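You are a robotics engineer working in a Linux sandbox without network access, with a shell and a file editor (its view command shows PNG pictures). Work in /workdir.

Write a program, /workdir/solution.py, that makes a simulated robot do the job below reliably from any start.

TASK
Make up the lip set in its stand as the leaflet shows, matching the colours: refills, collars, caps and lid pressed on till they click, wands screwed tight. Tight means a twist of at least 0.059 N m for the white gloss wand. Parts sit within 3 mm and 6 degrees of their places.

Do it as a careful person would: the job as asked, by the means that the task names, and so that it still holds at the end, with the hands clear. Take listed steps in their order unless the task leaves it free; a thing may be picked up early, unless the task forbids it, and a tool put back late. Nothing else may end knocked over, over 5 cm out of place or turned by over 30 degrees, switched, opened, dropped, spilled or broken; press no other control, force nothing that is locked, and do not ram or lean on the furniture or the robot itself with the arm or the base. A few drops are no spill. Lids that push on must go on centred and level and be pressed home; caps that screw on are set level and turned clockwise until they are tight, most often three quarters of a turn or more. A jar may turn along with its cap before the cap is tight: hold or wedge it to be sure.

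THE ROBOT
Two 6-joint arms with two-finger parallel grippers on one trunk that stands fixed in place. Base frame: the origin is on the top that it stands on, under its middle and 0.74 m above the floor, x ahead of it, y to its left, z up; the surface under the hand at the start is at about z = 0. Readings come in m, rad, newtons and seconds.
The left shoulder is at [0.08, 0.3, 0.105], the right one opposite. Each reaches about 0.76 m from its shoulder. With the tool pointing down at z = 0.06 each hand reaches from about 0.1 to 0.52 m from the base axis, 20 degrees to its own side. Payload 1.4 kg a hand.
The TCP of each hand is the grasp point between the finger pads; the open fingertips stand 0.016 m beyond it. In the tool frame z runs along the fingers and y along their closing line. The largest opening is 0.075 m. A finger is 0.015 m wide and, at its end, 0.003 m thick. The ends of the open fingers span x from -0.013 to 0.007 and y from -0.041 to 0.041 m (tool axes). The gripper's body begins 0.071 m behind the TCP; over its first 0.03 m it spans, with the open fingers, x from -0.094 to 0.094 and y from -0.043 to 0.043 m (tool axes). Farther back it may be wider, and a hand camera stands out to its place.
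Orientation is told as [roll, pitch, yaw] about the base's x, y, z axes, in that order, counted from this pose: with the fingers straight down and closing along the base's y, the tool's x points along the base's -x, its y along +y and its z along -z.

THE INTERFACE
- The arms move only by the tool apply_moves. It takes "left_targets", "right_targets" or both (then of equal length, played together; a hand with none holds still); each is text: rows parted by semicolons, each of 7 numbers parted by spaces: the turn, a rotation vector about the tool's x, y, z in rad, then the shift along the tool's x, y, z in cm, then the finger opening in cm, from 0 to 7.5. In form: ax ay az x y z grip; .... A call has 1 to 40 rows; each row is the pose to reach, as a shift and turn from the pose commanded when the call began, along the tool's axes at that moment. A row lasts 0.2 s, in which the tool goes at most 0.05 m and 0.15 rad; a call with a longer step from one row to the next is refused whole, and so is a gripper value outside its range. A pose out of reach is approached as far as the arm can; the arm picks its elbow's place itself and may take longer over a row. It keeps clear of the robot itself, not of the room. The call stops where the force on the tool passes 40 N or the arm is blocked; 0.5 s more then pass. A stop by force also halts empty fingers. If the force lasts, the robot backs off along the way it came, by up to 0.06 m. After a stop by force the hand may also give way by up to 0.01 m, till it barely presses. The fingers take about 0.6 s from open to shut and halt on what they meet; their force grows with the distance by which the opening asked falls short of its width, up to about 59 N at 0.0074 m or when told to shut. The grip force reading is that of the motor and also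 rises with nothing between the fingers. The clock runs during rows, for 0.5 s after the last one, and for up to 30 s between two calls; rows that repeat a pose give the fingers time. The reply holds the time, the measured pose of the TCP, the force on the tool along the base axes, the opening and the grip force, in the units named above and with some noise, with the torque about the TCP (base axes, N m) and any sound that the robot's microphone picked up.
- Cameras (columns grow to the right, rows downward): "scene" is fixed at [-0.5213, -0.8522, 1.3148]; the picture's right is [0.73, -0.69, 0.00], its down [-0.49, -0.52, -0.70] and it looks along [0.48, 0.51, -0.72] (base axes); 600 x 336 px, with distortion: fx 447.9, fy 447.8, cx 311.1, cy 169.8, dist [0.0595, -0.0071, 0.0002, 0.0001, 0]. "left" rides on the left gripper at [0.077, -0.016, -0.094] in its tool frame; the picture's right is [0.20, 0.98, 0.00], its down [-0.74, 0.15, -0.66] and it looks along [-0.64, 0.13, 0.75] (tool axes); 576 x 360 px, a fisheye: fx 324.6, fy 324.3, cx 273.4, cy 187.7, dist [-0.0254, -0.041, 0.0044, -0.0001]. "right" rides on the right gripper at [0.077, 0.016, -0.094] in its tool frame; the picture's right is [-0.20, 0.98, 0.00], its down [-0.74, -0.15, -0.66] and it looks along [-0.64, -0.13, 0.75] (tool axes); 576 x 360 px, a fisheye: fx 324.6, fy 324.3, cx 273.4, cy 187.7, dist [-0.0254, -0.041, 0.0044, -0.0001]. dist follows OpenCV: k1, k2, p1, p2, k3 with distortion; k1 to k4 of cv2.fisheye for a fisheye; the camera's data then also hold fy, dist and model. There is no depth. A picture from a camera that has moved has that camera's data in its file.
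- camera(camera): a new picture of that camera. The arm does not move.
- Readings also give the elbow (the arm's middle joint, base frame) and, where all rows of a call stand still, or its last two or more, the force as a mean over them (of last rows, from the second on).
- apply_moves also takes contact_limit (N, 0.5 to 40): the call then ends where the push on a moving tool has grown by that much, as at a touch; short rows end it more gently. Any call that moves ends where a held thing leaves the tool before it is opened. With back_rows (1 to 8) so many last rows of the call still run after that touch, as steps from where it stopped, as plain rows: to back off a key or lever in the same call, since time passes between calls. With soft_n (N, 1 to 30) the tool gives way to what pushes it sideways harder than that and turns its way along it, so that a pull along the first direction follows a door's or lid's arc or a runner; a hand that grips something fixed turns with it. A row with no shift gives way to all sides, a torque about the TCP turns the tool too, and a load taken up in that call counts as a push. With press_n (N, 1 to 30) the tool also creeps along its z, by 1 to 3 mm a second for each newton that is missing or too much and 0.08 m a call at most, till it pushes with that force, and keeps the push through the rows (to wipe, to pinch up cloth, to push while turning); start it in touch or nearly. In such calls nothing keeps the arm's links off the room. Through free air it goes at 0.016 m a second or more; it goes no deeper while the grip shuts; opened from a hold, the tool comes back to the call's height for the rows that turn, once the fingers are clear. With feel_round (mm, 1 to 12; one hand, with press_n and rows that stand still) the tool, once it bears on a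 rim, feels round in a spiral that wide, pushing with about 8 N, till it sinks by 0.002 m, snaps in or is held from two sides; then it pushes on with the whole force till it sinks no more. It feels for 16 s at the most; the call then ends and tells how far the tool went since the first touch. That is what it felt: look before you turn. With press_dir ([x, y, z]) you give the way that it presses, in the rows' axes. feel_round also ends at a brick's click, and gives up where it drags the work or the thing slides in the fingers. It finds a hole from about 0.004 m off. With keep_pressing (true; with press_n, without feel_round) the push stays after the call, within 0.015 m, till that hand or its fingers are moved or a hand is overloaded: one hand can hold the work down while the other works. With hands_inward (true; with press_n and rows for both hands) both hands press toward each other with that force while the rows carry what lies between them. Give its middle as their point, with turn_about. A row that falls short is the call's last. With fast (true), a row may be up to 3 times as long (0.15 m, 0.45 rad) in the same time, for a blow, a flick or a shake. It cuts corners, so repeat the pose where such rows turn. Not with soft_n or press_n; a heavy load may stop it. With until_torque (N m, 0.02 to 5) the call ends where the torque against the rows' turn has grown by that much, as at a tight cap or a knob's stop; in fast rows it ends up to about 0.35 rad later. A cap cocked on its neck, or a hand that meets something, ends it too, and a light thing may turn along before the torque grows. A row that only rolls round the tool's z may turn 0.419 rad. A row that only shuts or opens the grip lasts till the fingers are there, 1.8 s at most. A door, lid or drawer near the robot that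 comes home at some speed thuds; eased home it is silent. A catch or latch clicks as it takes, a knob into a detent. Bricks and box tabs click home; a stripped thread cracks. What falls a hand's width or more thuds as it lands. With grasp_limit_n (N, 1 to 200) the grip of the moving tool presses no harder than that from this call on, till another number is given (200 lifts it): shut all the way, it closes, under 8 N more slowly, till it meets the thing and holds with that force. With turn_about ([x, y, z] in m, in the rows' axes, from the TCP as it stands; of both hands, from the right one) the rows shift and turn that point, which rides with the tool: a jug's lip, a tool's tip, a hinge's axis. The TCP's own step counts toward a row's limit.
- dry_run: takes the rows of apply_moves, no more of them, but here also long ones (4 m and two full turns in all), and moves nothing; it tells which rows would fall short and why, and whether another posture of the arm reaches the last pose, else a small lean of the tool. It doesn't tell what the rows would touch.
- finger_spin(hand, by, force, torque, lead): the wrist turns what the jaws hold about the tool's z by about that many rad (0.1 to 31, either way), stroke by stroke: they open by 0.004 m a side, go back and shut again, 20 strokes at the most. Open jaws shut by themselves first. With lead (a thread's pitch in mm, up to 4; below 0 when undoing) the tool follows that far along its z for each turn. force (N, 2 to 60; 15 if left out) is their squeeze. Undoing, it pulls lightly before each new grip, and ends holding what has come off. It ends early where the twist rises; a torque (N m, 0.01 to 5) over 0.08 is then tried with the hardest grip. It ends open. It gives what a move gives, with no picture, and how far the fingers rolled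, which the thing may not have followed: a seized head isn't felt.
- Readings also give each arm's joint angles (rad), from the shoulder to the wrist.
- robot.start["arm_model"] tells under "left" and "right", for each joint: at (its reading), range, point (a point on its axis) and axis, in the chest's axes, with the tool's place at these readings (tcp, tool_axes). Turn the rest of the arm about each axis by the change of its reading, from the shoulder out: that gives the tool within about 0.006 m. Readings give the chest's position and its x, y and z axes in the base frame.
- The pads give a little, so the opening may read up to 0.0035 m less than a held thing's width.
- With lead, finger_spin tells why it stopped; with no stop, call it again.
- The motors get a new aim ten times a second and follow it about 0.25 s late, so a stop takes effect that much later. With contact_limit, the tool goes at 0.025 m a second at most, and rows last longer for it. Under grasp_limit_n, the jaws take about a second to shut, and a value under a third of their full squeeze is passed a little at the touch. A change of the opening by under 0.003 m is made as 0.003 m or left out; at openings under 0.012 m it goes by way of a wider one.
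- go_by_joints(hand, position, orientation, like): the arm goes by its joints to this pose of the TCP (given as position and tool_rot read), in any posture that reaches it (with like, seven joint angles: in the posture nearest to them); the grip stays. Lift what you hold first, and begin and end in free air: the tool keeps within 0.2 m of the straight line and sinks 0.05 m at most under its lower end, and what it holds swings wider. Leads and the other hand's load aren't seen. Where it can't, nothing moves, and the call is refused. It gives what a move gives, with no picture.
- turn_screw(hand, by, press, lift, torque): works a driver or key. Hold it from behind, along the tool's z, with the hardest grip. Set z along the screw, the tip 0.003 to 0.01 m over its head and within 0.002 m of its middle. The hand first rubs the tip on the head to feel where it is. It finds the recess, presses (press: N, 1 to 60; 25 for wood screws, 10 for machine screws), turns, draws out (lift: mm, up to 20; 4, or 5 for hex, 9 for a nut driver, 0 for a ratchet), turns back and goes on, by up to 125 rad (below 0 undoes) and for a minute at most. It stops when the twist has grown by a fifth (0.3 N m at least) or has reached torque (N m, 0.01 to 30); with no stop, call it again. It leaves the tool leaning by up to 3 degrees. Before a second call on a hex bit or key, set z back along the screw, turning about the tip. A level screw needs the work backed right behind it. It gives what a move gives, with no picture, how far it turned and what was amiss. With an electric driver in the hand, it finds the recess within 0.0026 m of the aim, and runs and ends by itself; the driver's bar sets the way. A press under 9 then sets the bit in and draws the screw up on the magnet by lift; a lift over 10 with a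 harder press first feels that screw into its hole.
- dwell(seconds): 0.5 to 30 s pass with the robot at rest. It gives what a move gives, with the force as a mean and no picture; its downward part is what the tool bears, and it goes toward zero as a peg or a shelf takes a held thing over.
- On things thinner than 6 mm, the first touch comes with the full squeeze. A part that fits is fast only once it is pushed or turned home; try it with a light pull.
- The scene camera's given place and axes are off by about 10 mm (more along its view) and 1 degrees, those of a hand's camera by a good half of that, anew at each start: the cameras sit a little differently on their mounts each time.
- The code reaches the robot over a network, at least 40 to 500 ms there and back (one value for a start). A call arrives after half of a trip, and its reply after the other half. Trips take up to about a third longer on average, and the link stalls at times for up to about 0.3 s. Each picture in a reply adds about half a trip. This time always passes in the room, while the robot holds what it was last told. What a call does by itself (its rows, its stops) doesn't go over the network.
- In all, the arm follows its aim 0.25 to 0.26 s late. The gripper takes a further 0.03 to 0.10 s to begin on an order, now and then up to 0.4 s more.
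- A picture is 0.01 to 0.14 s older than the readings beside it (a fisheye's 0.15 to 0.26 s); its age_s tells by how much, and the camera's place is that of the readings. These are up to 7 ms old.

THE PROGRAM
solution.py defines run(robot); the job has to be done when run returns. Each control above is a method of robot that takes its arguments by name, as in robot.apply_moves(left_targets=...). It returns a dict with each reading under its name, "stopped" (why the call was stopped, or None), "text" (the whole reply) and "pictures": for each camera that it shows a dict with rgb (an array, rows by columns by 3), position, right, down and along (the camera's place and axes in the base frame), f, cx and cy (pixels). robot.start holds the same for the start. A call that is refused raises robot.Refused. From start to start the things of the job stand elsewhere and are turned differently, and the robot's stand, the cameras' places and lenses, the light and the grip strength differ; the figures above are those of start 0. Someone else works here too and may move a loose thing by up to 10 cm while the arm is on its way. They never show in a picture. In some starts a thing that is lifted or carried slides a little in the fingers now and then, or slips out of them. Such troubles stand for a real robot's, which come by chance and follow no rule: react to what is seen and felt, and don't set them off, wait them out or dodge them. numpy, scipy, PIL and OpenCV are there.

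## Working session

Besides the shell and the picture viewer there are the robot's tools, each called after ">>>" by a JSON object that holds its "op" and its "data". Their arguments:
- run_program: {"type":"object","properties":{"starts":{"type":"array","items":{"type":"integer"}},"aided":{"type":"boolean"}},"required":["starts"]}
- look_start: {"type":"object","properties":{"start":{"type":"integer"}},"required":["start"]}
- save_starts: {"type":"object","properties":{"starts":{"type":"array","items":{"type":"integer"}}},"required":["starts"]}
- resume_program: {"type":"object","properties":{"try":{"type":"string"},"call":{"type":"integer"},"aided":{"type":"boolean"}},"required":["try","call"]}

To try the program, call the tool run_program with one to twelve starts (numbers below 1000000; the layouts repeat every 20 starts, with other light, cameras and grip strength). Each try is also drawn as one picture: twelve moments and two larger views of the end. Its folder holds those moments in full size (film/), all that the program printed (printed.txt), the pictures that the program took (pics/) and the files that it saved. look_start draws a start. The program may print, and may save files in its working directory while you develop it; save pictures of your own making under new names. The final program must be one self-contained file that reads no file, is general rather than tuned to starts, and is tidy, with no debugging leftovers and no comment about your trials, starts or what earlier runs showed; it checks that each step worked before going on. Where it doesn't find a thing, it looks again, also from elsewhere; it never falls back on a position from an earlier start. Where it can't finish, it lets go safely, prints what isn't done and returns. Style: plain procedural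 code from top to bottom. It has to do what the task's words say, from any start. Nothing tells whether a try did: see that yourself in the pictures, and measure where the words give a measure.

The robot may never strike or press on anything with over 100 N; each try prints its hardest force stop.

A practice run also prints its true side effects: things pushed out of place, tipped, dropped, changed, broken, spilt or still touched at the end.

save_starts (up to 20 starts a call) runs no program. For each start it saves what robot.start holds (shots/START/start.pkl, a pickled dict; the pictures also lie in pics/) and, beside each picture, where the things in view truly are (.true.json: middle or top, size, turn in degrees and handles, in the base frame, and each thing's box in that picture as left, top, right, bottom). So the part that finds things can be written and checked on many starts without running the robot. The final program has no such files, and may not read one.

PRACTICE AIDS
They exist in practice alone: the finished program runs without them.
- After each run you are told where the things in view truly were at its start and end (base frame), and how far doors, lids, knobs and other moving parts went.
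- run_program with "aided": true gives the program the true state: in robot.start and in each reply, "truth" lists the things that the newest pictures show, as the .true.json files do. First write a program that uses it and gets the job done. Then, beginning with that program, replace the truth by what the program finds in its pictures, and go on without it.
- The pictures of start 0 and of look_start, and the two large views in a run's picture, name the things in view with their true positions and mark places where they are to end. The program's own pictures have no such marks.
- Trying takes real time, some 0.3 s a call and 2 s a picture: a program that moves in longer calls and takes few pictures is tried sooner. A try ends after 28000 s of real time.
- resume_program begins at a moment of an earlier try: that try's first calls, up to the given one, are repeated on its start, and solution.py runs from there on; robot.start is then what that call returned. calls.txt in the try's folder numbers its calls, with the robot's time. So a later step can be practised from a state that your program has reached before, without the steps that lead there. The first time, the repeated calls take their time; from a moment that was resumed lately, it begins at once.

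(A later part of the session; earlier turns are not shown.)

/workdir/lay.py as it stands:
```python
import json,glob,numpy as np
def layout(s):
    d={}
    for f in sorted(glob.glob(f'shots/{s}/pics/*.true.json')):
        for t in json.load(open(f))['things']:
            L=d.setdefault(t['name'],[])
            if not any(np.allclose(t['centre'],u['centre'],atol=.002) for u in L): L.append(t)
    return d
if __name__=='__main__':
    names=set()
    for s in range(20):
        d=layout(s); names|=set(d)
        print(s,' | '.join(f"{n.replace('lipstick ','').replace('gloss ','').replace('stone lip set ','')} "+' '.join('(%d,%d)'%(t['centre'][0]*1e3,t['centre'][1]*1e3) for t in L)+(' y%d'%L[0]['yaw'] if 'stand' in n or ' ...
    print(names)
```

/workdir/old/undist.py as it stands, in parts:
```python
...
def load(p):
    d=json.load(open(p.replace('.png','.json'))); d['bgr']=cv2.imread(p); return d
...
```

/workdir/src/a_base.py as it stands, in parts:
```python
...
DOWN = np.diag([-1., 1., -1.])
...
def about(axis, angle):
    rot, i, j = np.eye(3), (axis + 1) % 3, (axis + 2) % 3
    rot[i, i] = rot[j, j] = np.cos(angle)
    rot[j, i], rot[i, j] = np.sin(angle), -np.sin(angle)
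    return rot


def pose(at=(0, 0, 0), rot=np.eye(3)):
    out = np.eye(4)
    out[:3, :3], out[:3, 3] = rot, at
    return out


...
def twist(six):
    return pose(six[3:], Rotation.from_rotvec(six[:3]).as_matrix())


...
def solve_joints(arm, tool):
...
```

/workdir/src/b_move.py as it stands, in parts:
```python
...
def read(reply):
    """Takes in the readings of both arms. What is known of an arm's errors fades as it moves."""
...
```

```bash
cd /workdir; for r in runs/03[012]_* runs/029_*; do echo "$r: $(grep '====' $r/log.txt | awk '{for(i=1;i<=NF;i++) if($i=="cost" && $(i+1)>2) printf "%s %s %s t%s c%s %s | ", $5,$8,$6,$(i-1),$(i+1), ($(i+3)=="None"?"":"RELAY")}')"; done
```

```text
runs/030_start43: 
runs/030_start48: 
runs/030_start56: tube right white t28.00 c3.76  | wand left orange t32.00 c4.27  | wand right brown t28.00 c2.74  | case left white t20.00 c3.14  | case left white t20.00 c3.31  | 
runs/030_start58: case left white t12.00 c3.19  | case left white t16.00 c2.54  | case left white t20.00 c2.27  | 
runs/030_start65: case left white t8.00 c3.22 RELAY | 
runs/030_start66: case left white t8.00 c4.10 RELAY | pot left white t8.00 c2.72 RELAY | 
runs/031_start70: case left white t12.00 c2.73  | case left white t20.00 c2.30  | pot left white t4.00 c2.75  | 
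runs/031_start71: case left white t4.00 c2.39  | 
runs/031_start72: cap left red t28.00 c3.51  | 
runs/031_start73: case left white t16.00 c2.50  | 
runs/031_start74: case right white t16.00 c2.01  | cap left red t8.00 c2.21 RELAY | cap left red t28.00 c3.04  | cap left red t32.00 c4.18  | cap right purple t32.00 c4.18  | pot left white t8.00 c3.04 RELAY | lid left green t28.00 c3.04  | 
runs/031_start75: tube right white t8.00 c3.30 RELAY | tube right white t24.00 c2.66  | tube right white t8.00 c6.46 RELAY | tube left white t32.00 c4.30  | collar right orange t32.00 c4.10  | collar right orange t32.00 c4.10  | wand right orange t36.00 c6.44  | wand right brown t32.00 c4.10  | 
runs/031_start76: tube right white t28.00 c3.75  | wand left orange t32.00 c4.10  | wand right brown t28.00 c2.74  | case left white t4.00 c2.06  | case left white t4.00 c2.32  | 
runs/031_start78: cap left red t8.00 c2.13 RELAY | 
runs/032_start15: tube right white t8.00 c3.39 RELAY | tube right white t24.00 c2.75  | collar right orange t32.00 c4.10  | wand right orange t36.00 c6.51  | wand right brown t32.00 c4.10  | pot left white t8.00 c3.88 RELAY | lid left green t28.00 c2.96  | 
runs/032_start35: tube right white t8.00 c3.31 RELAY | tube right white t24.00 c2.63  | collar right orange t32.00 c4.10  | collar right orange t32.00 c4.10  | collar right orange t32.00 c4.10  | collar right orange t32.00 c4.10  | collar right orange t32.00 c4.10  | collar right orange t32.00 c4.10  | collar right orange t32.00 c4.10  | wand right orange t40.00 c8.00  | wand right brown t32.00 c4.10  | pot left white t8.00 c3.86 RELAY | lid left green t28.00 c2.76  | 
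runs/032_start43: 
runs/032_start55: tube right white t8.00 c3.38 RELAY | tube right white t24.00 c2.80  | collar right orange t32.00 c4.10  | wand right orange t36.00 c6.54  | wand right brown t32.00 c4.10  | pot left white t8.00 c3.87 RELAY | lid left green t28.00 c2.81  | 
runs/032_start74: case right white t4.00 c4.16  | case right white t16.00 c2.27  | refill left red t28.00 c3.47  | cap left red t36.00 c5.92  | cap left red t36.00 c5.92  | pot left white t8.00 c3.03 RELAY | lid left green t28.00 c2.87  | 
runs/032_start75: tube right white t8.00 c3.34 RELAY | tube right white t24.00 c2.67  | collar right orange t32.00 c4.10  | wand right orange t36.00 c6.54  | wand right brown t32.00 c4.10  | pot left white t8.00 c3.86 RELAY | lid left green t28.00 c2.78  | 
runs/029_start43: 
runs/029_start48: 
runs/029_start50: case left white t20.00 c3.07  | case left white t20.00 c2.29  | 
runs/029_start54: case left white t24.00 c8.88  | case right white t20.00 c2.56  | pot right white t28.00 c4.06  | 
runs/029_start56: tube right white t28.00 c3.65  | wand left orange t32.00 c4.21  | wand right brown t28.00 c2.74  | case left white t20.00 c3.08  | case left white t20.00 c3.35  | 
runs/029_start57: case right white t20.00 c2.10  | case left white t16.00 c4.67  | case right white t24.00 c4.16  | 
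runs/029_start58: case left white t12.00 c4.88  | case left white t16.00 c3.25  | case left white t24.00 c2.95  | pot left white t4.00 c2.16  | 
runs/029_start59: 
runs/029_start65: case left white t8.00 c2.96 RELAY | 
runs/029_start66: case left white t8.00 c4.13 RELAY | case right white t20.00 c2.13  | pot left white t8.00 c2.72 RELAY | 
```

```bash
cd /workdir; sed -n 153,236p runs/032_start35/log.txt | cut -c1-230; echo; sed -n 403,440p runs/032_start35/log.txt | cut -c1-230
```

```text
[205 360s] ==== gold collar orange tube right tilt 32.00 cost 4.10 spot None
[207 364s]       look right share 0.86  missing [] held  cpu 0.21
[213 372s]       look right share 0.87  missing [] held  cpu 0.17
[213 372s] pick h 17.30 miss [ -1.8  -13.22  -4.43  -2.89   0.58  -2.54] sup 0.96
[217 377s]       look right share 0.85  missing [] held  cpu 0.16
[217 377s] pick h 3.00 miss [-0.54 -1.73 -0.73  0.17  0.01 -0.13] sup 0.85
[221 383s] closed gap 16.80 force 27.90
[222 384s] checkpoint 222
[224 389s]       look right share 0.74  missing [] held 0.64 cpu 0.21
[226 392s]       look right share 0.83  missing [] held 0.73 cpu 0.21
[226 392s] over [  5.34 -63.67  -5.22   0.2   -1.29  21.73] in hand [  4.72 -27.24   0.03   0.33   0.13   1.21] sup 0.73 0.79
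[235 403s]       look right share 0.57  missing [] held 0.47 cpu 0.20
[235 403s]   hover [   2.59 -143.     -0.42   -1.78    0.36    2.21] sup 0.47 0.64 ERR [-1.37  0.09  0.16] tilt 15
[236 408s]    slid [   0.94 -141.93   -1.55    2.1    -0.     -5.03] [-6.2, -4.5, 2.4]
[237 410s]    righted [ -0.74  17.89  -0.63  -1.82   0.56 -13.78] [-6.1, -3.9, -3.1]
[238 410s]       look right share 0.83  missing [] held 0.88 cpu 0.27
[238 410s]    seen [  1.65   8.73  -0.51  -1.78   0.58 -13.53] 0.88 0.61 ERR [-1.9  -0.57  0.47] tilt 1
[238 410s] ENTERED gold collar 0
[239 411s]    sink F 1.50 short 1.93 off [ 1.66  4.71  1.05 -1.48  0.07] F [7.7, 6.8, 3.8] None  
[240 412s]    sink F 1.50 short 1.35 off [ 1.85 -8.37 -0.83  0.54 -0.24] F [6.4, 4.4, 8.1] None  
[241 413s]    sink F 3.00 short 0.28 off [-0.82 -5.38  1.64  0.38  0.73] F [2.5, 1.5, 10.0] None  
[242 414s]    sink F 3.00 short 0.49 off [-0.82 -5.4  -0.35  0.52 -0.42] F [-0.1, 0.3, 9.4] None  
[243 415s]    sink F 6.00 short -0.35 off [-0.9  -3.38  1.63  0.17 -0.16] F [2.8, 2.5, 11.1] None  
[244 416s]    sink F 9.00 short -1.11 off [-2.55 -5.44  0.65 -0.13  0.34] F [3.5, 2.6, 14.9] None  
[245 417s]    sink F 12.00 short -1.94 off [-2.61 -3.45 -1.36 -0.18 -1.35] F [-0.8, 0.3, 17.0] None  
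[246 418s]    sink F 15.00 short -4.23 off [-2.6  -5.44  2.65 -0.15  0.62] F [-0.4, 0.1, 20.7] None  
[247 419s]    sink F 15.00 short -4.28 off [-2.53 -7.48 -1.33 -0.02 -0.92] F [-2.6, -0.7, 21.2] None  
[248 420s]    sink F 18.00 short -5.17 off [-4.41 -2.5   1.64 -0.71 -0.42] F [-5.4, -4.7, 21.7] None  
[249 421s]    sink F 21.00 short -12.21 off [-4.64 15.59 -0.47 -3.38 -1.27] F [-2.7, -2.2, 24.6] None  
[250 422s]    sink F 21.00 short -7.18 off [-2.67 -5.59  2.67 -2.47 -0.61] F [1.0, 0.0, 24.4] None  
[251 423s]    sink F 24.00 short -13.11 off [-6.43 20.39 -1.46 -3.63 -1.12] F [-7.4, -4.3, 23.9] None  
[252 424s]    sink F 24.00 short -8.36 off [-4.37 -5.87  1.69 -3.55 -0.49] F [-0.7, 0.5, 25.1] None  
[253 425s]    sink F 27.00 short -1.47 off [  1.01 -12.98   0.77   1.59   0.14] F [-0.6, 1.4, 4.2] stopped in row 2 (right hand): the arm was blocked (hand on something outside); the commanded pose is now the measured one  
[254 427s]    eased -0.64 [-8.8, -5.4, -2.1]
[254 427s] SETBACK the gold collar did not click
[254 427s] checkpoint 254
[258 436s]       look right share 0.60 * missing [] held 0.60 cpu 0.46
[260 440s]       look right share 0.83  missing [] held 0.73 cpu 0.17
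[262 442s] put down [ 0.19 -4.72  0.08  2.66 -0.19  1.27]
[266 446s]       look right share 0.90  missing [] held  cpu 0.17
[266 446s] ==== gold collar orange tube right tilt 32.00 cost 4.10 spot None
[268 450s]       look right share 0.87  missing [] held  cpu 0.22
[270 453s]       look right share 0.85  missing [] held  cpu 0.16
[270 453s] pick h 17.30 miss [10.49 -8.86  6.85 -3.07 -1.23 -1.06] sup 0.94
[272 455s]       look right share 0.86  missing [] held  cpu 0.16
[272 455s] pick h 3.00 miss [-0.55  2.73 -0.1   1.16  0.6  -0.45] sup 0.88
[275 460s] closed gap 16.80 force 26.20
[276 461s] checkpoint 276
[278 466s]       look right share 0.78  missing [] held 0.68 cpu 0.23
[280 468s]       look right share 0.83  missing [] held 0.73 cpu 0.18
[280 468s] over [  2.78 -70.88  -4.36   0.42  -1.16  23.88] in hand [  5.16 -33.94   0.23   0.39   0.     1.23] sup 0.73 0.68
[289 480s]       look right share 0.74  missing [] held 0.64 cpu 0.20
[289 480s]   hover [   1.08 -133.64   -1.98   -1.5    -0.57   -0.54] sup 0.64 0.77 ERR [ 0.62 -0.61 -0.58] tilt 9
[290 484s]    slid [   0.99 -133.56   -3.94    3.2    -1.05   -8.88] [-4.6, -2.5, 2.4]
[291 486s]    righted [  1.19  19.18  -0.68  -0.05  -0.29 -18.74] [-3.4, -2.3, -2.4]
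[292 486s]       look right share 0.83  missing [] held 0.78 cpu 0.28
[292 486s]    seen [  0.03  28.26   0.2   -0.68  -0.21 -17.27] 0.78 0.62 ERR [-1.59 -0.28  0.73] tilt 3
[292 486s] ENTERED gold collar 0
[293 488s]    sink F 1.50 short 2.29 off [ 0.47 -9.06  0.41  0.82 -0.04] F [8.0, 6.1, 4.9] None  
[294 489s]    sink F 3.00 short 0.77 off [-1.24 -9.06 -0.63  1.45 -0.59] F [-3.3, -1.6, 6.7] None  
[295 490s]    sink F 3.00 short 0.77 off [-1.22 -9.06 -0.63  1.47 -0.08] F [-2.1, -2.4, 6.8] None  
[296 491s]    sink F 6.00 short 0.16 off [-1.31 -8.07  1.37  0.87 -0.51] F [0.7, 0.1, 10.0] None  
[297 492s]    sink F 9.00 short -0.96 off [-2.95 -8.08  0.34  0.78  0.31] F [2.3, 1.6, 17.2] None  
[298 493s]    sink F 9.00 short -1.24 off [-2.95 -9.1  -1.65  1.17 -1.18] F [-0.4, 0.8, 16.2] None  
[299 494s]    sink F 12.00 short -2.96 off [-2.13 -9.05  2.87  1.33  0.68] F [1.2, 0.3, 20.6] None  
[300 495s]    sink F 12.00 short -2.92 off [ -3.81 -11.1   -0.15   1.82  -0.91] F [1.0, 0.5, 19.0] None  
[301 496s]    sink F 15.00 short -4.26 off [-2.99 -9.08  2.36  0.82  0.16] F [0.4, -0.2, 20.7] None  
[302 497s]    sink F 15.00 short -5.51 off [-3.88 -6.09 -0.18  0.21 -1.1 ] F [-0.2, 0.2, 22.1] None  
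[303 498s]    sink F 15.00 short -5.68 off [-3.82 -8.09  1.84  0.21  0.5 ] F [-1.1, -1.9, 22.4] None  
[304 498s]    sink F 18.00 short -6.77 off [-3.93 -2.11 -0.2  -0.66 -1.35] F [0.0, 0.3, 24.5] None  
[305 500s]    sink F 18.00 short -6.78 off [-3.93 -2.1   1.8  -0.73 -0.12] F [-2.4, -1.8, 25.0] None  
[306 501s]    sink F 21.00 short -12.65 off [-5.84 11.96  0.69 -2.56 -0.82] F [-1.3, -0.8, 25.4] None  
[307 502s]    sink F 21.00 short -7.40 off [ -3.81 -11.24   1.9   -1.8   -0.55] F [-1.8, 0.1, 24.3] None  
[308 502s]    sink F 24.00 short -13.19 off [-5.86 19.74  0.71 -3.08 -0.43] F [-7.0, -5.2, 22.7] None  
[309 504s]    sink F 24.00 short -7.83 off [-5.52 -8.55  0.91 -2.74 -1.33] F [0.1, -0.3, 25.9] None  
[310 505s]    sink F 27.00 short -1.85 off [ -0.17 -15.66   1.13   2.41   0.32] F [0.2, -0.1, 5.0] stopped in row 2 (right hand): the arm was blocked (hand on something outside); the commanded pose is now the measured one  
[311 507s]    eased -0.39 [-2.8, -2.8, 1.6]
[311 507s] SETBACK the gold collar did not click
[311 507s] checkpoint 311
[315 516s]       look right share 0.75 * missing [] held 0.79 cpu 0.46
[317 519s]       look right share 0.86  missing [] held 0.77 cpu 0.18
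[320 523s] put down [-0.28  0.98  3.74  0.1   0.66  0.88]
[324 527s]       look right share 0.90  missing [] held  cpu 0.17
[324 527s] ==== gold collar orange tube right tilt 32.00 cost 4.10 spot None

[561 867s] ==== gold collar orange tube right tilt 32.00 cost 4.10 spot None
[563 871s]       look right share 0.85  missing [] held  cpu 0.21
[565 874s]       look right share 0.87  missing [] held  cpu 0.17
[565 874s] pick h 17.30 miss [ 3.29 -7.37 -1.06 -2.15 -0.01 -1.41] sup 0.94
[567 876s]       look right share 0.87  missing [] held  cpu 0.16
[567 876s] pick h 3.00 miss [-2.31 -4.35  4.04  0.36  0.16 -1.14] sup 0.88
[569 879s] closed gap 16.80 force 27.20
[570 881s] checkpoint 570
[572 886s]       look right share 0.81  missing [] held 0.71 cpu 0.22
[574 888s]       look right share 0.80  missing [] held 0.70 cpu 0.18
[574 888s] over [ 1.2  -6.88 -2.1   0.06 -0.39 12.6 ] in hand [  1.44 -41.79   0.01  -0.51  -0.08   0.25] sup 0.70 0.46
[579 895s]       look right share 0.72  missing [] held 0.62 cpu 0.27
[579 895s]   hover [   4.4  -134.86   -2.92   -1.8    -0.13    0.61] sup 0.62 0.78 ERR [-0.47 -0.69  0.53] tilt 6
[580 899s]    slid [   6.1  -143.88   -2.66    2.61    0.58   -1.6 ] [-3.5, -2.1, 1.8]
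[581 901s]    righted [ 4.76  1.26 -0.31  0.04  1.01 -4.68] [-5.1, -3.4, -3.2]
[582 901s]       look right share 0.78  missing [] held 0.68 cpu 0.26
[582 901s]    seen [ 6.74 20.07 -1.89 -1.61  0.4  -4.91] 0.68 0.68 ERR [-1.64 -0.63  0.03] tilt 2
[582 901s] ENTERED gold collar 0
[583 902s]    sink F 1.50 short 2.92 off [ 1.31 24.83  1.28 -2.91 -0.01] F [10.7, 6.6, 3.0] None  
[584 904s]    sink F 1.50 short 1.91 off [ 1.54 -5.5  -0.22  0.54 -0.4 ] F [8.9, 6.6, 4.9] None  
[585 904s]    sink F 1.50 short 1.08 off [  1.53 -10.53   1.86   1.3   -0.02] F [5.3, 4.3, 6.9] None  
[586 906s]    sink F 3.00 short 0.54 off [-1.89 -8.59 -0.2   1.27 -0.09] F [2.9, 1.4, 8.6] None  
[587 906s]    sink F 6.00 short -0.09 off [-0.21 -6.56  0.81  0.88 -0.04] F [3.9, 2.8, 12.3] None  
[588 907s]    sink F 9.00 short -0.69 off [-1.99 -6.59  1.8   0.58 -0.46] F [3.4, 3.2, 14.0] None  
[589 908s]    sink F 12.00 short -1.72 off [ -1.93 -10.65   0.87   0.5   -0.34] F [2.1, 1.3, 17.0] None  
[590 909s]    sink F 12.00 short -1.83 off [ -1.92 -10.65   0.88   0.75  -0.03] F [-4.5, -3.3, 13.7] None  
[591 910s]    sink F 15.00 short -2.65 off [-2.87 -8.67  1.36  0.13 -1.12] F [-0.9, -1.0, 17.8] None  
[592 911s]    sink F 18.00 short -5.74 off [-4.58 -5.65  1.32 -0.11  0.03] F [-2.2, -1.7, 18.9] None  
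[593 912s]    sink F 18.00 short -7.70 off [-3.79 -1.63  0.82 -1.2  -0.97] F [-0.7, 0.4, 22.2] None  
[594 913s]    sink F 18.00 short -7.73 off [-3.71 -5.68 -0.12 -1.1  -0.61] F [0.4, -0.4, 22.9] None  
[595 914s]    sink F 21.00 short -8.10 off [-4.66 -1.72  1.35 -1.06 -0.17] F [-6.7, -5.2, 21.1] None  
[596 915s]    sink F 24.00 short -14.29 off [-4.87 14.38  1.24 -3.87 -0.89] F [-4.3, -2.2, 25.3] None  
[597 916s]    sink F 24.00 short -14.32 off [-4.82 10.34  1.3  -3.69 -0.58] F [0.0, -0.6, 27.2] None  
[598 918s]    sink F 27.00 short -2.85 off [ -0.13 -25.96   1.23   1.95  -0.32] F [-1.2, 0.4, 4.1] stopped in row 2 (right hand): the arm was blocked (hand on something outside); the commanded pose is now the measured one SNAP 
[599 920s]    eased -0.74 [-9.6, -8.2, -3.2]
[602 923s]       look right share 0.85  missing [] held  cpu 0.25
[602 923s] left collar [ -1.33   0.15 830.62   0.07  -0.09  -0.09] 0.93 ERR [ 0.85  0.55 -1.11] tilt 0
[602 923s] checkpoint 602
```

```bash
cd /workdir; sed -n 968,992p runs/032_start35/log.txt | cut -c1-230; echo; sed -n 699,760p runs/032_start55/log.txt | cut -c1-230
```

```text
[1459 2274s] ==== gold lid green pot left tilt 28.00 cost 2.76 spot None
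[1462 2284s]       look left share 0.88  missing [] held  cpu 0.07
[1464 2287s]       look left share 0.93  missing [] held  cpu 0.08
[1464 2287s] pick h 20.00 miss [ -2.89 -12.79  -0.7   -0.1    0.42  -0.16] sup 0.93
[1466 2288s]       look left share 0.75  missing [] held  cpu 0.07
[1466 2288s] pick h 3.00 miss [-4.95 -1.34 -2.53  0.16  0.38  1.12] sup 0.75
[1471 2296s] closed gap 38.90 force 27.30
[1472 2297s] checkpoint 1472
[1474 2304s]       look left share 0.76  missing [] held 0.83 cpu 0.20
[1476 2306s]       look left share 0.58  missing [] held 0.84 cpu 0.15
[1476 2306s] over [ 2.09  6.35 -1.15 -1.54  0.28 14.41] in hand [-0.23  3.88 -0.15  0.17  0.19 -0.21] sup 0.84 0.51
[1481 2312s]       look left share 0.50 ** missing [] held 0.87 cpu 0.52
[1482 2314s]   hover [ -10.8  -261.59   -4.02   -1.45    0.09    3.32] sup 0.87 0.77 
[1483 2318s]    slid [ -10.85 -263.47   -3.94    2.12    0.35   -5.04] [-7.1, 8.6, 0.5]
[1484 2321s]    righted [ -20.24 -163.82   -4.01   19.95   -2.33   12.17] [-2.8, 3.7, 13.1]
[1485 2321s]       look left share 0.35 ** missing ['green pot 0.16', 'teal tube 0.07', 'white wand 0.24'] held 0.39 cpu 0.51
[1485 2321s]    seen [ -27.64 -136.28  -17.72   22.66  -11.72    2.74] 0.39 0.16 
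[1485 2321s] SETBACK the left arm cannot reach there
[1485 2321s] checkpoint 1485
[1488 2331s]       look left share 0.52  missing [] held 0.42 cpu 0.10
[1490 2334s]       look left share 1.00  missing [] held 0.96 cpu 0.09
[1502 2349s] put down [-0.25 13.25  0.47 -4.64 -0.56 17.97]
[1502 2349s] SETBACK the gold lid does not come down
[1502 2349s] checkpoint 1502
[1505 2356s]       look left share 0.69  missing [] held 0.78 cpu 0.14

[1121 2129s] ==== gold lid green pot left tilt 28.00 cost 2.81 spot None
[1124 2140s]       look left share 0.85  missing [] held  cpu 0.10
[1126 2143s]       look left share 0.89  missing [] held  cpu 0.08
[1126 2143s] pick h 20.00 miss [ -0.65 -10.85   1.4    0.27   0.48  -0.79] sup 0.89
[1128 2146s]       look left share 0.75  missing [] held  cpu 0.07
[1128 2146s] pick h 3.00 miss [-2.35  1.83  0.52  0.17  0.69  1.76] sup 0.75
[1133 2155s] closed gap 38.80 force 27.60
[1134 2156s] checkpoint 1134
[1136 2163s]       look left share 0.76  missing [] held 0.94 cpu 0.17
[1138 2167s]       look left share 0.55  missing [] held 0.84 cpu 0.13
[1138 2167s] over [  2.24 -24.04  -2.5    4.12   1.89  23.14] in hand [ 0.9  -1.42  0.03  0.14  0.09 -0.18] sup 0.84 0.47
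[1147 2181s]       look left share 0.56 * missing [] held 0.73 cpu 0.27
[1149 2186s]   hover [  -3.9  -179.78   -2.93   -1.23   -0.54   -1.21] sup 0.73 0.60 
[1150 2190s]    slid [  -3.8  -184.78   -2.98    1.66   -0.18   -5.02] [-2.3, 3.3, 2.8]
[1151 2193s]    righted [ -8.22 -52.03  -0.01  10.32  -0.01   7.9 ] [-5.6, 7.6, -1.8]
[1152 2193s]       look left share 0.73  missing [] held 0.86 cpu 0.16
[1152 2193s]    seen [-17.16  74.71   3.47  -0.85  -0.07  -3.78] 0.86 0.76 
[1152 2193s] ENTERED gold lid 0
[1153 2195s]    sink F 1.50 short -18.74 off [ -3.52  96.83   0.73 -19.52  -1.25] F [8.1, -8.9, 2.0] None SNAP 
[1154 2196s]    eased 0.92 [5.6, -7.3, 7.4]
[1157 2200s]       look left share 0.58  missing ['gold lid 0.11'] held  cpu 0.11
[1159 2203s]       look left share 0.64  missing ['gold lid 0.10'] held  cpu 0.10
[1161 2205s]       look left share 0.84  missing [] held  cpu 0.08
[1161 2205s] left lid [   -0.      -0.   -2250.89     0.       0.       0.  ] 0.10 
[1161 2205s] checkpoint 1161
[1162 2214s] checkpoint 1162
```

```bash
cd /workdir; cat exlib.py | head -40; cat t36.py; cat t37.py; cat t40.py
```

```text
import pickle
LOG=[]; CMD={}; GRIP={'left':7.5,'right':7.5}; LAST={}
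def meas(r,h): return pose(rpy(r[h+'_tool_rot']),r[h+'_position'])
def log(kind,h,r,**k):
    d={a:b for a,b in r.items() if a not in('pictures',)}
    d.update(kind=kind,hand=h,cmd=None if h not in CMD else CMD[h].copy(),**k)
    if 'time_s' in r: LAST['r']=r
    LOG.append(d); return r
def save():
    pickle.dump(LOG,open('log.pkl','wb'))
def goj(robot,h,T):
    r=robot.go_by_joints(hand=h,position=[float(x) for x in T[:3,3]],orientation=[float(x) for x in to_rpy(T[:3,:3])]); CMD[h]=T.copy(); return log('goj',h,r)
def rows(h,Ts,g):
    A=np.linalg.inv(CMD[h]); out=[]
    for T in Ts:
        D=A@T; out.append(' '.join('%.5f'%x for x in [*Rot.from_matrix(D[:3,:3]).as_rotvec(),*(D[:3,3]*100),g]))
    return ';'.join(out)
def line(A,B,step=.04,ang=.12):
    w=Rot.from_matrix(B[:3,:3]@A[:3,:3].T).as_rotvec(); d=B[:3,3]-A[:3,3]
    n=max(1,int(np.ceil(max(np.linalg.norm(d)/step,np.linalg.norm(w)/ang))))
    return [pose(Rot.from_rotvec(w*i/n).as_matrix()@A[:3,:3],A[:3,3]+d*i/n) for i in range(1,n+1)]
def play(robot,h,Ts,g=None,tag='',**k):
    if g is not None: GRIP[h]=g
    r=robot.apply_moves(**{h+'_targets':rows(h,Ts,GRIP[h])},**k); CMD[h]=meas(r,h) if r['stopped'] else Ts[-1].copy(); return log('mv',h,r,tag=tag,path=Ts)
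def mv(robot,h,T,g=None,step=.04,hold=0,tag='',**k):
    return play(robot,h,line(CMD[h],T,step)+[T]*hold,g,tag,**k)
def pic(robot,h,tag=''):
    r=robot.camera(camera=h); log('pic',h,r,pic=r['pictures'][h],tag=tag,reading={a:b for a,b in LAST['r'].items() if a!='pictures'}); return r['pictures'][h]
def shift(T,d): T=T.copy(); T[:3,3]+=d; return T
import pickle,sys,numpy as np
run,a,b=sys.argv[1],int(sys.argv[2]),int(sys.argv[3]); keys=sys.argv[4:]
st,C=pickle.load(open(f'runs/{run}/calls.pkl','rb'))
for i in range(a,b+1):
    n,k,r=C[i-1]; t=r.get('truth'); t=t['things'] if isinstance(t,dict) else t
    s=' | '.join('%s c%s z%s t%d y%d'%(x['name'][:14],np.round(np.array(x['centre'][:2])*1e3).astype(int),np.round(np.array(x['foot_top_z'])*1e3).astype(int),x['tilt'],x['yaw']) for x in t or [] if any(q in x['name'] for q in keys))
    snd=[l for l in r['text'].split('\n') if 'sound' in l.lower() or 'snap' in l or 'click' in l]
    print(i,n[:6],s,snd)
import re,glob,sys,pickle,numpy as np
kind=sys.argv[1]; rows=[]
for d in sorted(sum([glob.glob('runs/%s_*'%k) for k in sys.argv[2:]],[])):
    try: L=open(d+'/log.txt').read().split('\n'); st,C=pickle.load(open(d+'/calls.pkl','rb'))
    except: continue
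    on=False
    for i,l in enumerate(L):
        if ' slid ' in l: slid=l
        if ' righted ' in l: right=l
        if ' seen ' in l: seen=l
        if 'ENTERED' in l and kind in l:
            n=int(re.search(r'^\[(\d+)',l).group(1)); out='?'
            for m in L[i+1:]:
                if 'SNAP' in m: out='snap at '+re.search(r'F (\d+)',m).group(1); k=int(re.search(r'^\[(\d+)',m).group(1)); break
                if 'eased' in m: out='NONE'; break
            def z(n):
                t=C[n-1][2].get('truth'); t=t['things'] if isinstance(t,dict) else t
                T=[x for x in t or [] if x['name'].split()[-1]==kind]
                H=[x for x in t or [] if x['name'].split()[-1]=={'cap':'case','lid':'pot','collar':'tube','refill':'case'}[kind]]
                P=[(x,h) for x in T for h in H if np.hypot(*(np.array(x['centre'][:2])-h['centre'][:2]))<.007]
                return ' '.join('%d/t%d,%d'%(x['foot_top_z'][0]*1e3,x['tilt'],h['tilt']) for x,h in P)
            f=lambda s: re.search(r'\[\d+ \d+s\].*?\[(.*?)\]',s).group(1).split()[-1]
            early=['snap' in C[j][2]['text'] for j in (n-3,n-2)] if len(C)>=n else ''
            print(d[5:],n,'slid',f(slid),'right',f(right),'seen',f(seen),out,early,'|',z(n-2) if len(C)>=n else '','|',z(n-1) if len(C)>=n else '')
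import re,glob,sys,numpy as np,collections
D=collections.defaultdict(list)
for d in sorted(sum([glob.glob('runs/%s_*'%k) for k in sys.argv[1:]],[])):
    L=open(d+'/log.txt').read().split('\n')
    for i,l in enumerate(L):
        if 'ENTERED' in l: kind=l.split()[-2]; n=0; first=None; seen=-float(re.search(r'seen +\[(.*?)\]',L[i-1]).group(1).split()[-1])
        if ' sink F' in l:
            m=re.search(r'sink F ([\d.]+) short (\S+)',l); F,s=float(m.group(1)),float(m.group(2)); n+=1
            if first is None: first=s
        if ' pressed ' in l: D[kind].append((F,s,float(l.split()[3]),n,d[5:],l.split()[0][1:]))
for k,v in D.items():
    a=np.array([x[:4] for x in v]); print(k,len(v),'F',collections.Counter(a[:,0]),'short',np.percentile(a[:,1],[0,10,50,90,97]).round(1),'pressed',np.percentile(a[:,2],[0,10,50,90,97]).round(1),'steps',np.percentile(a[:,3],[50,100]))
    print('   ',[x for x in v if (x[2]>2.5 or x[0]>3) and x[2]<30])
```

```bash
cd /workdir; cat > t41.py <<'E'
# per call: commanded aim (reconstructed), reading joints, reply text flags
import pickle,sys,numpy as np,re
exec(open('src/a_base.py').read())
np.set_printoptions(precision=3,suppress=True,linewidth=220)
run,a,b,name=sys.argv[1],int(sys.argv[2]),int(sys.argv[3]),sys.argv[4]
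st,C=pickle.load(open(f'runs/{run}/calls.pkl','rb'))
side=1 if name=='left' else -1
arm=Bag(shoulder=np.array([.06,.3*side,.105]))
def rd(r):
    roll,pitch,yaw=r[f'{name}_tool_rot']
    return pose(r[f'{name}_position'],about(2,yaw)@about(1,pitch)@about(0,roll)@DOWN)
cmd=rd(st)
for i,(n,k,r) in enumerate(C[:b],1):
    if n=='go_by_joints' and k['hand']==name:
        cmd=pose(k['position'],Rotation.from_euler('xyz',k['orientation']).as_matrix()@DOWN)
    if n=='apply_moves' and f'{name}_targets' in k:
        rows=np.array([[float(v) for v in x.split()] for x in k[f'{name}_targets'].split(';')])
        T=[cmd@twist(np.r_[x[:3],x[3:6]/100]) for x in rows]
        cmd=T[-1]
        if r['stopped'] or 'out of reach' in r['text']: cmd=rd(r)
        if i>=a:
            q=solve_joints(arm,rd(r)); J=np.array(r[f'{name}_joint angles'])
            Q=np.array([solve_joints(arm,t) for t in T])
            extra=[l for l in r['text'].split('\n') if not re.match(r'\s*(left_|right_|time_s|chest|truth)',l)]
            print(i,len(rows),'aim',Q[-1],'q',q,'d',((Q[-1]-q)*1e3).round().astype(int),'J',J, 'minq2',Q[:,2].min().round(3), '|'.join(extra)[:150])
            if len(sys.argv)>5: print(Q)
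E
python t41.py 032_start35 1473 1485 left; python t41.py 032_start55 1136 1154 left
```

```text
1473 28 aim [-0.889  0.666 -0.781 -0.503 -0.001  0.007] q [-0.886  0.667 -0.79  -0.493 -0.001  0.003] d [ -3  -1   9 -10   0   5] J [0.885 0.668 0.    0.778 1.079 1.569 0.003] minq2 -0.801 left joints allow a turn about the tool's z of: [2.094, -2.094]|stops so far: 7
1475 8 aim [-0.888  0.806 -0.741 -0.671 -0.009  0.017] q [-0.888  0.805 -0.727 -0.677 -0.006  0.017] d [ -1   2 -14   6  -3   0] J [0.887 0.806 0.    0.843 0.895 1.564 0.016] minq2 -0.832 left joints allow a turn about the tool's z of: [2.094, -2.094]|stops so far: 7
1477 5 aim [-0.89   0.678 -0.445 -0.922 -0.008  0.022] q [-0.887  0.69  -0.444 -0.921 -0.003  0.018] d [ -2 -12  -1  -2  -4   3] J [0.888 0.691 0.    1.126 0.651 1.567 0.017] minq2 -0.557 left joints allow a turn about the tool's z of: [2.094, -2.094]|stops so far: 7
1478 4 aim [-0.89   0.676 -0.444 -0.922 -0.008  0.02 ] q [-0.889  0.691 -0.446 -0.918 -0.005  0.018] d [ -1 -16   2  -4  -3   2] J [0.888 0.691 0.    1.124 0.651 1.566 0.017] minq2 -0.444 left joints allow a turn about the tool's z of: [2.094, -2.094]|stops so far: 7
1479 4 aim [-0.891  0.674 -0.447 -0.923 -0.01   0.019] q [-0.888  0.69  -0.444 -0.925 -0.007  0.017] d [ -3 -16  -3   2  -3   2] J [0.888 0.691 0.    1.126 0.646 1.564 0.017] minq2 -0.447 left joints allow a turn about the tool's z of: [2.094, -2.094]|stops so far: 7
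1480 4 aim [-0.89   0.673 -0.445 -0.923 -0.009  0.021] q [-0.887  0.684 -0.449 -0.921 -0.006  0.018] d [ -2 -11   4  -1  -3   3] J [0.888 0.682 0.    1.124 0.648 1.566 0.017] minq2 -0.445 left joints allow a turn about the tool's z of: [2.094, -2.094]|stops so far: 7
1482 6 aim [-0.889  0.675 -0.45  -0.914 -0.008  0.02 ] q [-0.888  0.684 -0.448 -0.913 -0.005  0.017] d [-2 -8 -1 -1 -3  3] J [0.888 0.684 0.    1.124 0.656 1.566 0.017] minq2 -0.45 left joints allow a turn about the tool's z of: [2.094, -2.094]|stops so far: 7
1483 17 aim [-0.89   0.728 -0.446 -0.983 -0.007  0.019] q [-0.888  0.7   -0.442 -0.938 -0.005  0.017] d [ -2  28  -4 -45  -2   2] J [0.888 0.7   0.    1.129 0.634 1.566 0.017] minq2 -0.449 left joints allow a turn about the tool's z of: [2.094, -2.094]|stops so far: 7
1484 11 aim [-0.894  1.145 -1.149 -0.246  0.005  0.017] q [-0.89   1.096 -1.278 -0.394 -0.013  0.016] d [ -4  50 129 148  18   1] J [0.89  1.089 0.    0.305 1.169 1.559 0.017] minq2 -1.149 left joints allow a turn about the tool's z of: [2.094, -2.094]|heard: snap|stops so far: 7
1137 9 aim [-0.885  0.813 -0.752 -0.659 -0.006  0.013] q [-0.887  0.807 -0.742 -0.672 -0.006  0.015] d [  2   6 -10  13   0  -1] J [0.887 0.808 0.    0.826 0.901 1.564 0.014] minq2 -0.85 left joints allow a turn about the tool's z of: [2.094, -2.094]
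1139 4 aim [-0.887  0.816 -0.739 -0.661 -0.006  0.017] q [-0.89   0.83  -0.741 -0.659 -0.006  0.018] d [  3 -14   2  -2   0  -1] J [0.89  0.827 0.    0.833 0.909 1.566 0.019] minq2 -0.739 left joints allow a turn about the tool's z of: [2.094, -2.094]
1140 4 aim [-0.887  0.814 -0.737 -0.662 -0.007  0.018] q [-0.889  0.828 -0.731 -0.665 -0.008  0.018] d [  2 -14  -7   3   1   0] J [0.89  0.827 0.    0.843 0.904 1.564 0.017] minq2 -0.737 left joints allow a turn about the tool's z of: [2.094, -2.094]
1141 4 aim [-0.886  0.812 -0.739 -0.663 -0.005  0.018] q [-0.89   0.826 -0.739 -0.668 -0.005  0.018] d [  4 -13   0   5   0   1] J [0.89  0.827 0.    0.829 0.904 1.566 0.017] minq2 -0.739 left joints allow a turn about the tool's z of: [2.094, -2.094]
1142 4 aim [-0.887  0.811 -0.737 -0.664 -0.006  0.019] q [-0.889  0.825 -0.738 -0.667 -0.007  0.018] d [  2 -14   1   3   1   1] J [0.888 0.826 0.    0.834 0.904 1.564 0.019] minq2 -0.737 left joints allow a turn about the tool's z of: [2.094, -2.094]
1143 5 aim [-0.886  0.685 -0.453 -0.902 -0.007  0.021] q [-0.891  0.693 -0.45  -0.894 -0.001  0.021] d [ 5 -8 -3 -9 -6  0] J [0.89  0.693 0.    1.121 0.677 1.569 0.021] minq2 -0.561 left joints allow a turn about the tool's z of: [2.094, -2.094]
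1144 4 aim [-0.888  0.684 -0.453 -0.904 -0.005  0.02 ] q [-0.892  0.691 -0.447 -0.895 -0.004  0.019] d [ 4 -7 -5 -9 -2  1] J [0.892 0.693 0.    1.121 0.677 1.569 0.021] minq2 -0.453 left joints allow a turn about the tool's z of: [2.094, -2.094]
1145 4 aim [-0.889  0.683 -0.453 -0.906 -0.006  0.02 ] q [-0.893  0.693 -0.451 -0.911 -0.003  0.022] d [ 4 -9 -2  6 -3 -2] J [0.894 0.693 0.    1.119 0.66  1.567 0.023] minq2 -0.453 left joints allow a turn about the tool's z of: [2.094, -2.094]
1146 4 aim [-0.887  0.683 -0.453 -0.904 -0.007  0.021] q [-0.891  0.692 -0.441 -0.912 -0.003  0.023] d [  4 -10 -12   7  -4  -2] J [0.892 0.693 0.    1.131 0.66  1.569 0.023] minq2 -0.453 left joints allow a turn about the tool's z of: [2.094, -2.094]
1148 6 aim [-0.888  0.686 -0.448 -0.914 -0.004  0.022] q [-0.891  0.693 -0.442 -0.912 -0.003  0.023] d [ 3 -7 -6 -2 -1 -1] J [0.892 0.693 0.    1.129 0.658 1.569 0.023] minq2 -0.448 left joints allow a turn about the tool's z of: [2.094, -2.094]
1149 6 aim [-0.887  0.686 -0.449 -0.914 -0.007  0.021] q [-0.891  0.692 -0.442 -0.917 -0.006  0.023] d [ 4 -6 -7  4 -2 -2] J [0.892 0.693 0.    1.129 0.654 1.564 0.023] minq2 -0.449 left joints allow a turn about the tool's z of: [2.094, -2.094]
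1150 17 aim [-0.888  0.731 -0.446 -0.986 -0.007  0.022] q [-0.891  0.701 -0.44  -0.933 -0.006  0.023] d [  3  31  -6 -53  -1  -1] J [0.89  0.702 0.    1.131 0.637 1.566 0.023] minq2 -0.449 left joints allow a turn about the tool's z of: [2.094, -2.094]
1151 9 aim [-0.889  1.035 -1.114 -0.42  -0.002  0.021] q [-0.889  1.029 -1.132 -0.433 -0.009  0.02 ] d [-1  7 18 13  7  1] J [0.888 1.03  0.    0.436 1.14  1.562 0.021] minq2 -1.131 left joints allow a turn about the tool's z of: [2.094, -2.094]
1153 2 aim [-0.904  0.829 -0.748 -0.703  0.02   0.018] q [-0.895  0.886 -0.768 -0.623  0.005  0.021] d [ -8 -57  20 -81  15  -3] J [0.895 0.885 0.    0.805 0.948 1.576 0.021] minq2 -0.931 left joints allow a turn about the tool's z of: [2.094, -2.094]|heard: snap
1154 3 aim [-0.89   0.833 -0.676 -0.776  0.007  0.018] q [-0.891  0.83  -0.704 -0.767  0.006  0.02 ] d [ 2  3 28 -9  1 -3] J [0.892 0.831 0.    0.864 0.806 1.578 0.021] minq2 -0.724 left joints allow a turn about the tool's z of: [2.094, -2.094]
```

```bash
cd /workdir; cat t25.py; python t25.py 0 0 576 360 032_start55:1138 032_start55:1147 032_start35:1476 032_start35:1481
```

```text
from off import *
ims=[]; x0,y0,x1,y1=map(int,sys.argv[1:5]); box=(576-x1,360-y1,576-x0,360-y0)
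for a in sys.argv[5:]:
    run,n=a.split(':'); n=int(n); pic=replay(run,n); look(pic.arm,pic); im=overlay(pic,s=4,box=box); cv2.putText(im,a,(5,22),0,.7,(0,255,255),2); ims.append(im)
while len(ims)%2: ims.append(0*ims[0])
im=np.vstack([np.hstack(ims[i:i+2]) for i in range(0,len(ims),2)]); k=min(1,1700/im.shape[1]); cv2.imwrite('v/a.png',cv2.resize(im,None,fx=k,fy=k,interpolation=cv2.INTER_AREA))
```

View /workdir/v/a.png

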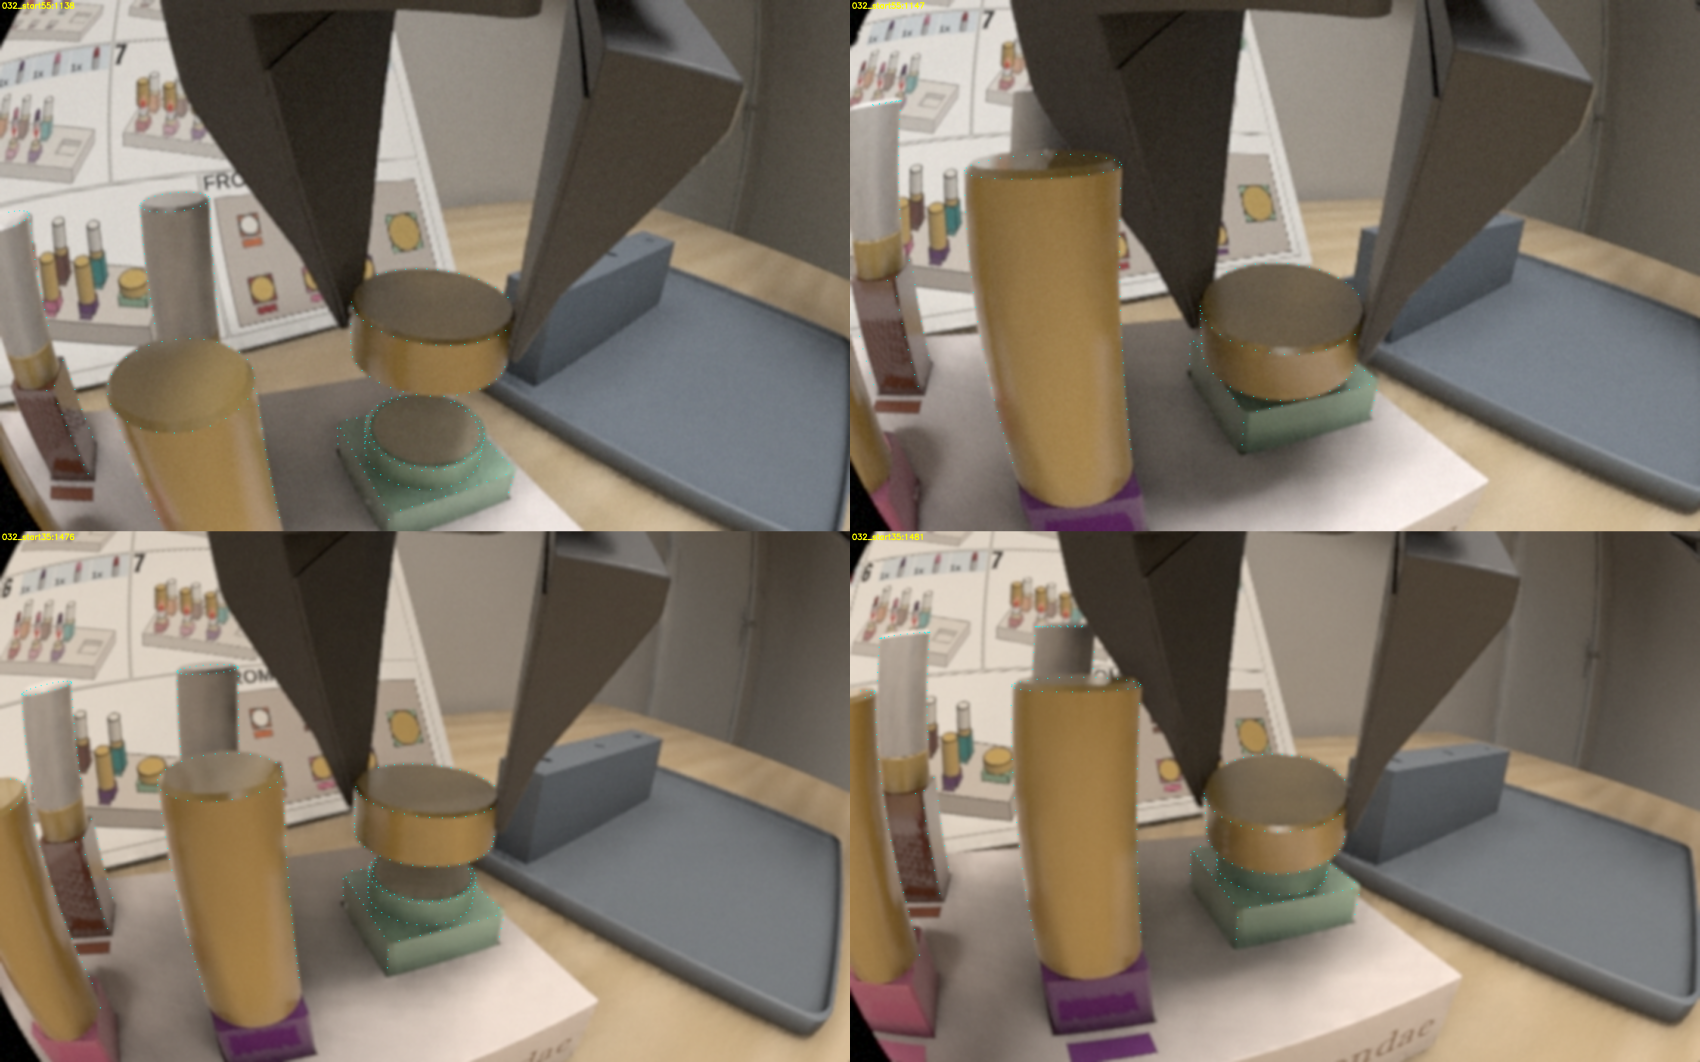

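```bash
cd /workdir; cat off.py
```

```text
import pickle,time,sys,glob,os
SRC=sorted(glob.glob('src/[a-z]_*.py'))+['src/dev.py']
for f in SRC: exec(compile(open(f).read(),f,'exec'))
from lay import layout
np.set_printoptions(precision=2,suppress=True,linewidth=200)
def truth(s):
    d=layout(s%20); out=[]
    def P(t,dx=0,dy=0):
        y=t['yaw']*DEG; return upright([*t['centre'][:2],t['foot_top_z'][0]],y)@pose((dx,dy,0))
    out.append(('stand','stone',P(d['stone lip set stand'][0])))
    for c in COLOURS['tube']:
        t=d[f'{c} gloss tube'][0]; out+=[('tube',c,P(t)),('collar','gold',P(t,0,.07)),('wand','white',raised(P(t,0,-.072),.006))]
    for c in COLOURS['case']:
        t=d[f'{c} lipstick case'][0]; out+=[('case',c,P(t)),('refill',c,P(d[f'{c} lipstick refill'][0])),('cap','gold',P(t,0,-.14))]
    t=d['green balm pot'][0]; out+=[('pot','green',P(t)),('lid','gold',P(t,0,-.09))]
    return out
def seed(s):
    for k,c,T in truth(s):
        t=new_thing(k,c,T,[0,0,.01,.0005,.0005,.0002]); t.sunk_to={'wand':.043,'refill':.008}.get(k,0)
def overlay(pic,things=None,s=2,box=None):
    box=box or (0,0,576,360); x0,y0,x1,y1=box
    im=cv2.resize((255*(pic.rgb[y0:y1,x0:x1,::-1]/255.)**.75).astype(np.uint8),None,fx=s,fy=s,interpolation=cv2.INTER_CUBIC)
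    for t,e in visible_group(pic,things or world.things):
        uv=drawn(pic,t,e)[0]; col=(255,255,0) if t.kind=='arm' or t.support>=.35 else (0,0,255)
        for u,v in uv: cv2.circle(im,(int((u-x0+.5)*s*8),int((v-y0+.5)*s*8)),7,col,-1,cv2.LINE_AA,3)
    return np.ascontiguousarray(im[::-1,::-1])
def survey_pics(s,run='010'):
    st,C=pickle.load(open(f'runs/{run}_start{s}/calls.pkl','rb')); wake(Bag(start=st))
    def gen():
        for n,k,r in C:
            if n=='camera':
                arm=world.arms[k['camera']=='right']; yield take_picture(arm,r['pictures'][arm.name])
            else:
                q=[a.q.copy() for a in world.arms]; read(r)
                for a,b in zip(world.arms,q): a.side_of_play=np.where(abs(a.q-b)>.01,np.sign(a.q-b),a.side_of_play)
    return gen()
STARTS=[20,21,22,23,24,25,27,28,30,33,35,36]

def ordered_pics(s,order,run='010'):
    st,C=pickle.load(open(f'runs/{run}_start{s}/calls.pkl','rb')); wake(Bag(start=st)); V=[]; last=None
    for n,k,r in C:
        if n=='camera': V.append((world.arms[k['camera']=='right'],r,last))
        else: last=r
    def gen():
        for i in order:
            arm,r,last=V[i]; q=arm.q.copy(); rr=dict(world.reply); rr.update({k:v for k,v in last.items() if k.startswith(arm.name)}); read(rr)
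            arm.side_of_play=np.where(abs(arm.q-q)>.01,np.sign(arm.q-q),arm.side_of_play)
            yield i,take_picture(arm,r['pictures'][arm.name])
    return gen()
def gauge_errors(T):
    pairs=[]
    for t in world.things:
        P=min((P for k,cc,P in T if k==t.kind and (k=='stand' or cc==t.colour)),key=lambda P:norm(P[:2,3]-place_of(t)[:2,3])); pairs.append((t,place_of(t)[:2,3],P[:2,3]))
    A=np.array([p[1] for p in pairs]); B=np.array([p[2] for p in pairs]); w=np.ones(len(A))
    for _ in range(5):
        a,b=np.average(A,0,w),np.average(B,0,w); za=(A-a)@[1,1j]; zb=(B-b)@[1,1j]; r=(w*zb*za.conj()).sum(); d=abs(za*r/abs(r)-zb); w=1/(1+(d/.004)**2)
    return [(p[0],x) for p,x in zip(pairs,d)],norm(a-b)

from raw import picfile
def replay(run,n):
    """State before the look at call n, and its picture."""
    world.__dict__.clear(); world.__dict__.update(pickle.load(open(f'runs/{run}/pre%04d.pkl'%n,'rb'))); world.cov=world.cov.astype(float); world.keep_states=False
    f,c=picfile(run,n); name=c[1]['camera']; shot=dict(c[2]['pictures'][name]); shot['rgb']=cv2.imread(f)[...,::-1].copy(); world.reply=c[2]
    return take_picture(world.arms[name=='right'],shot)
```

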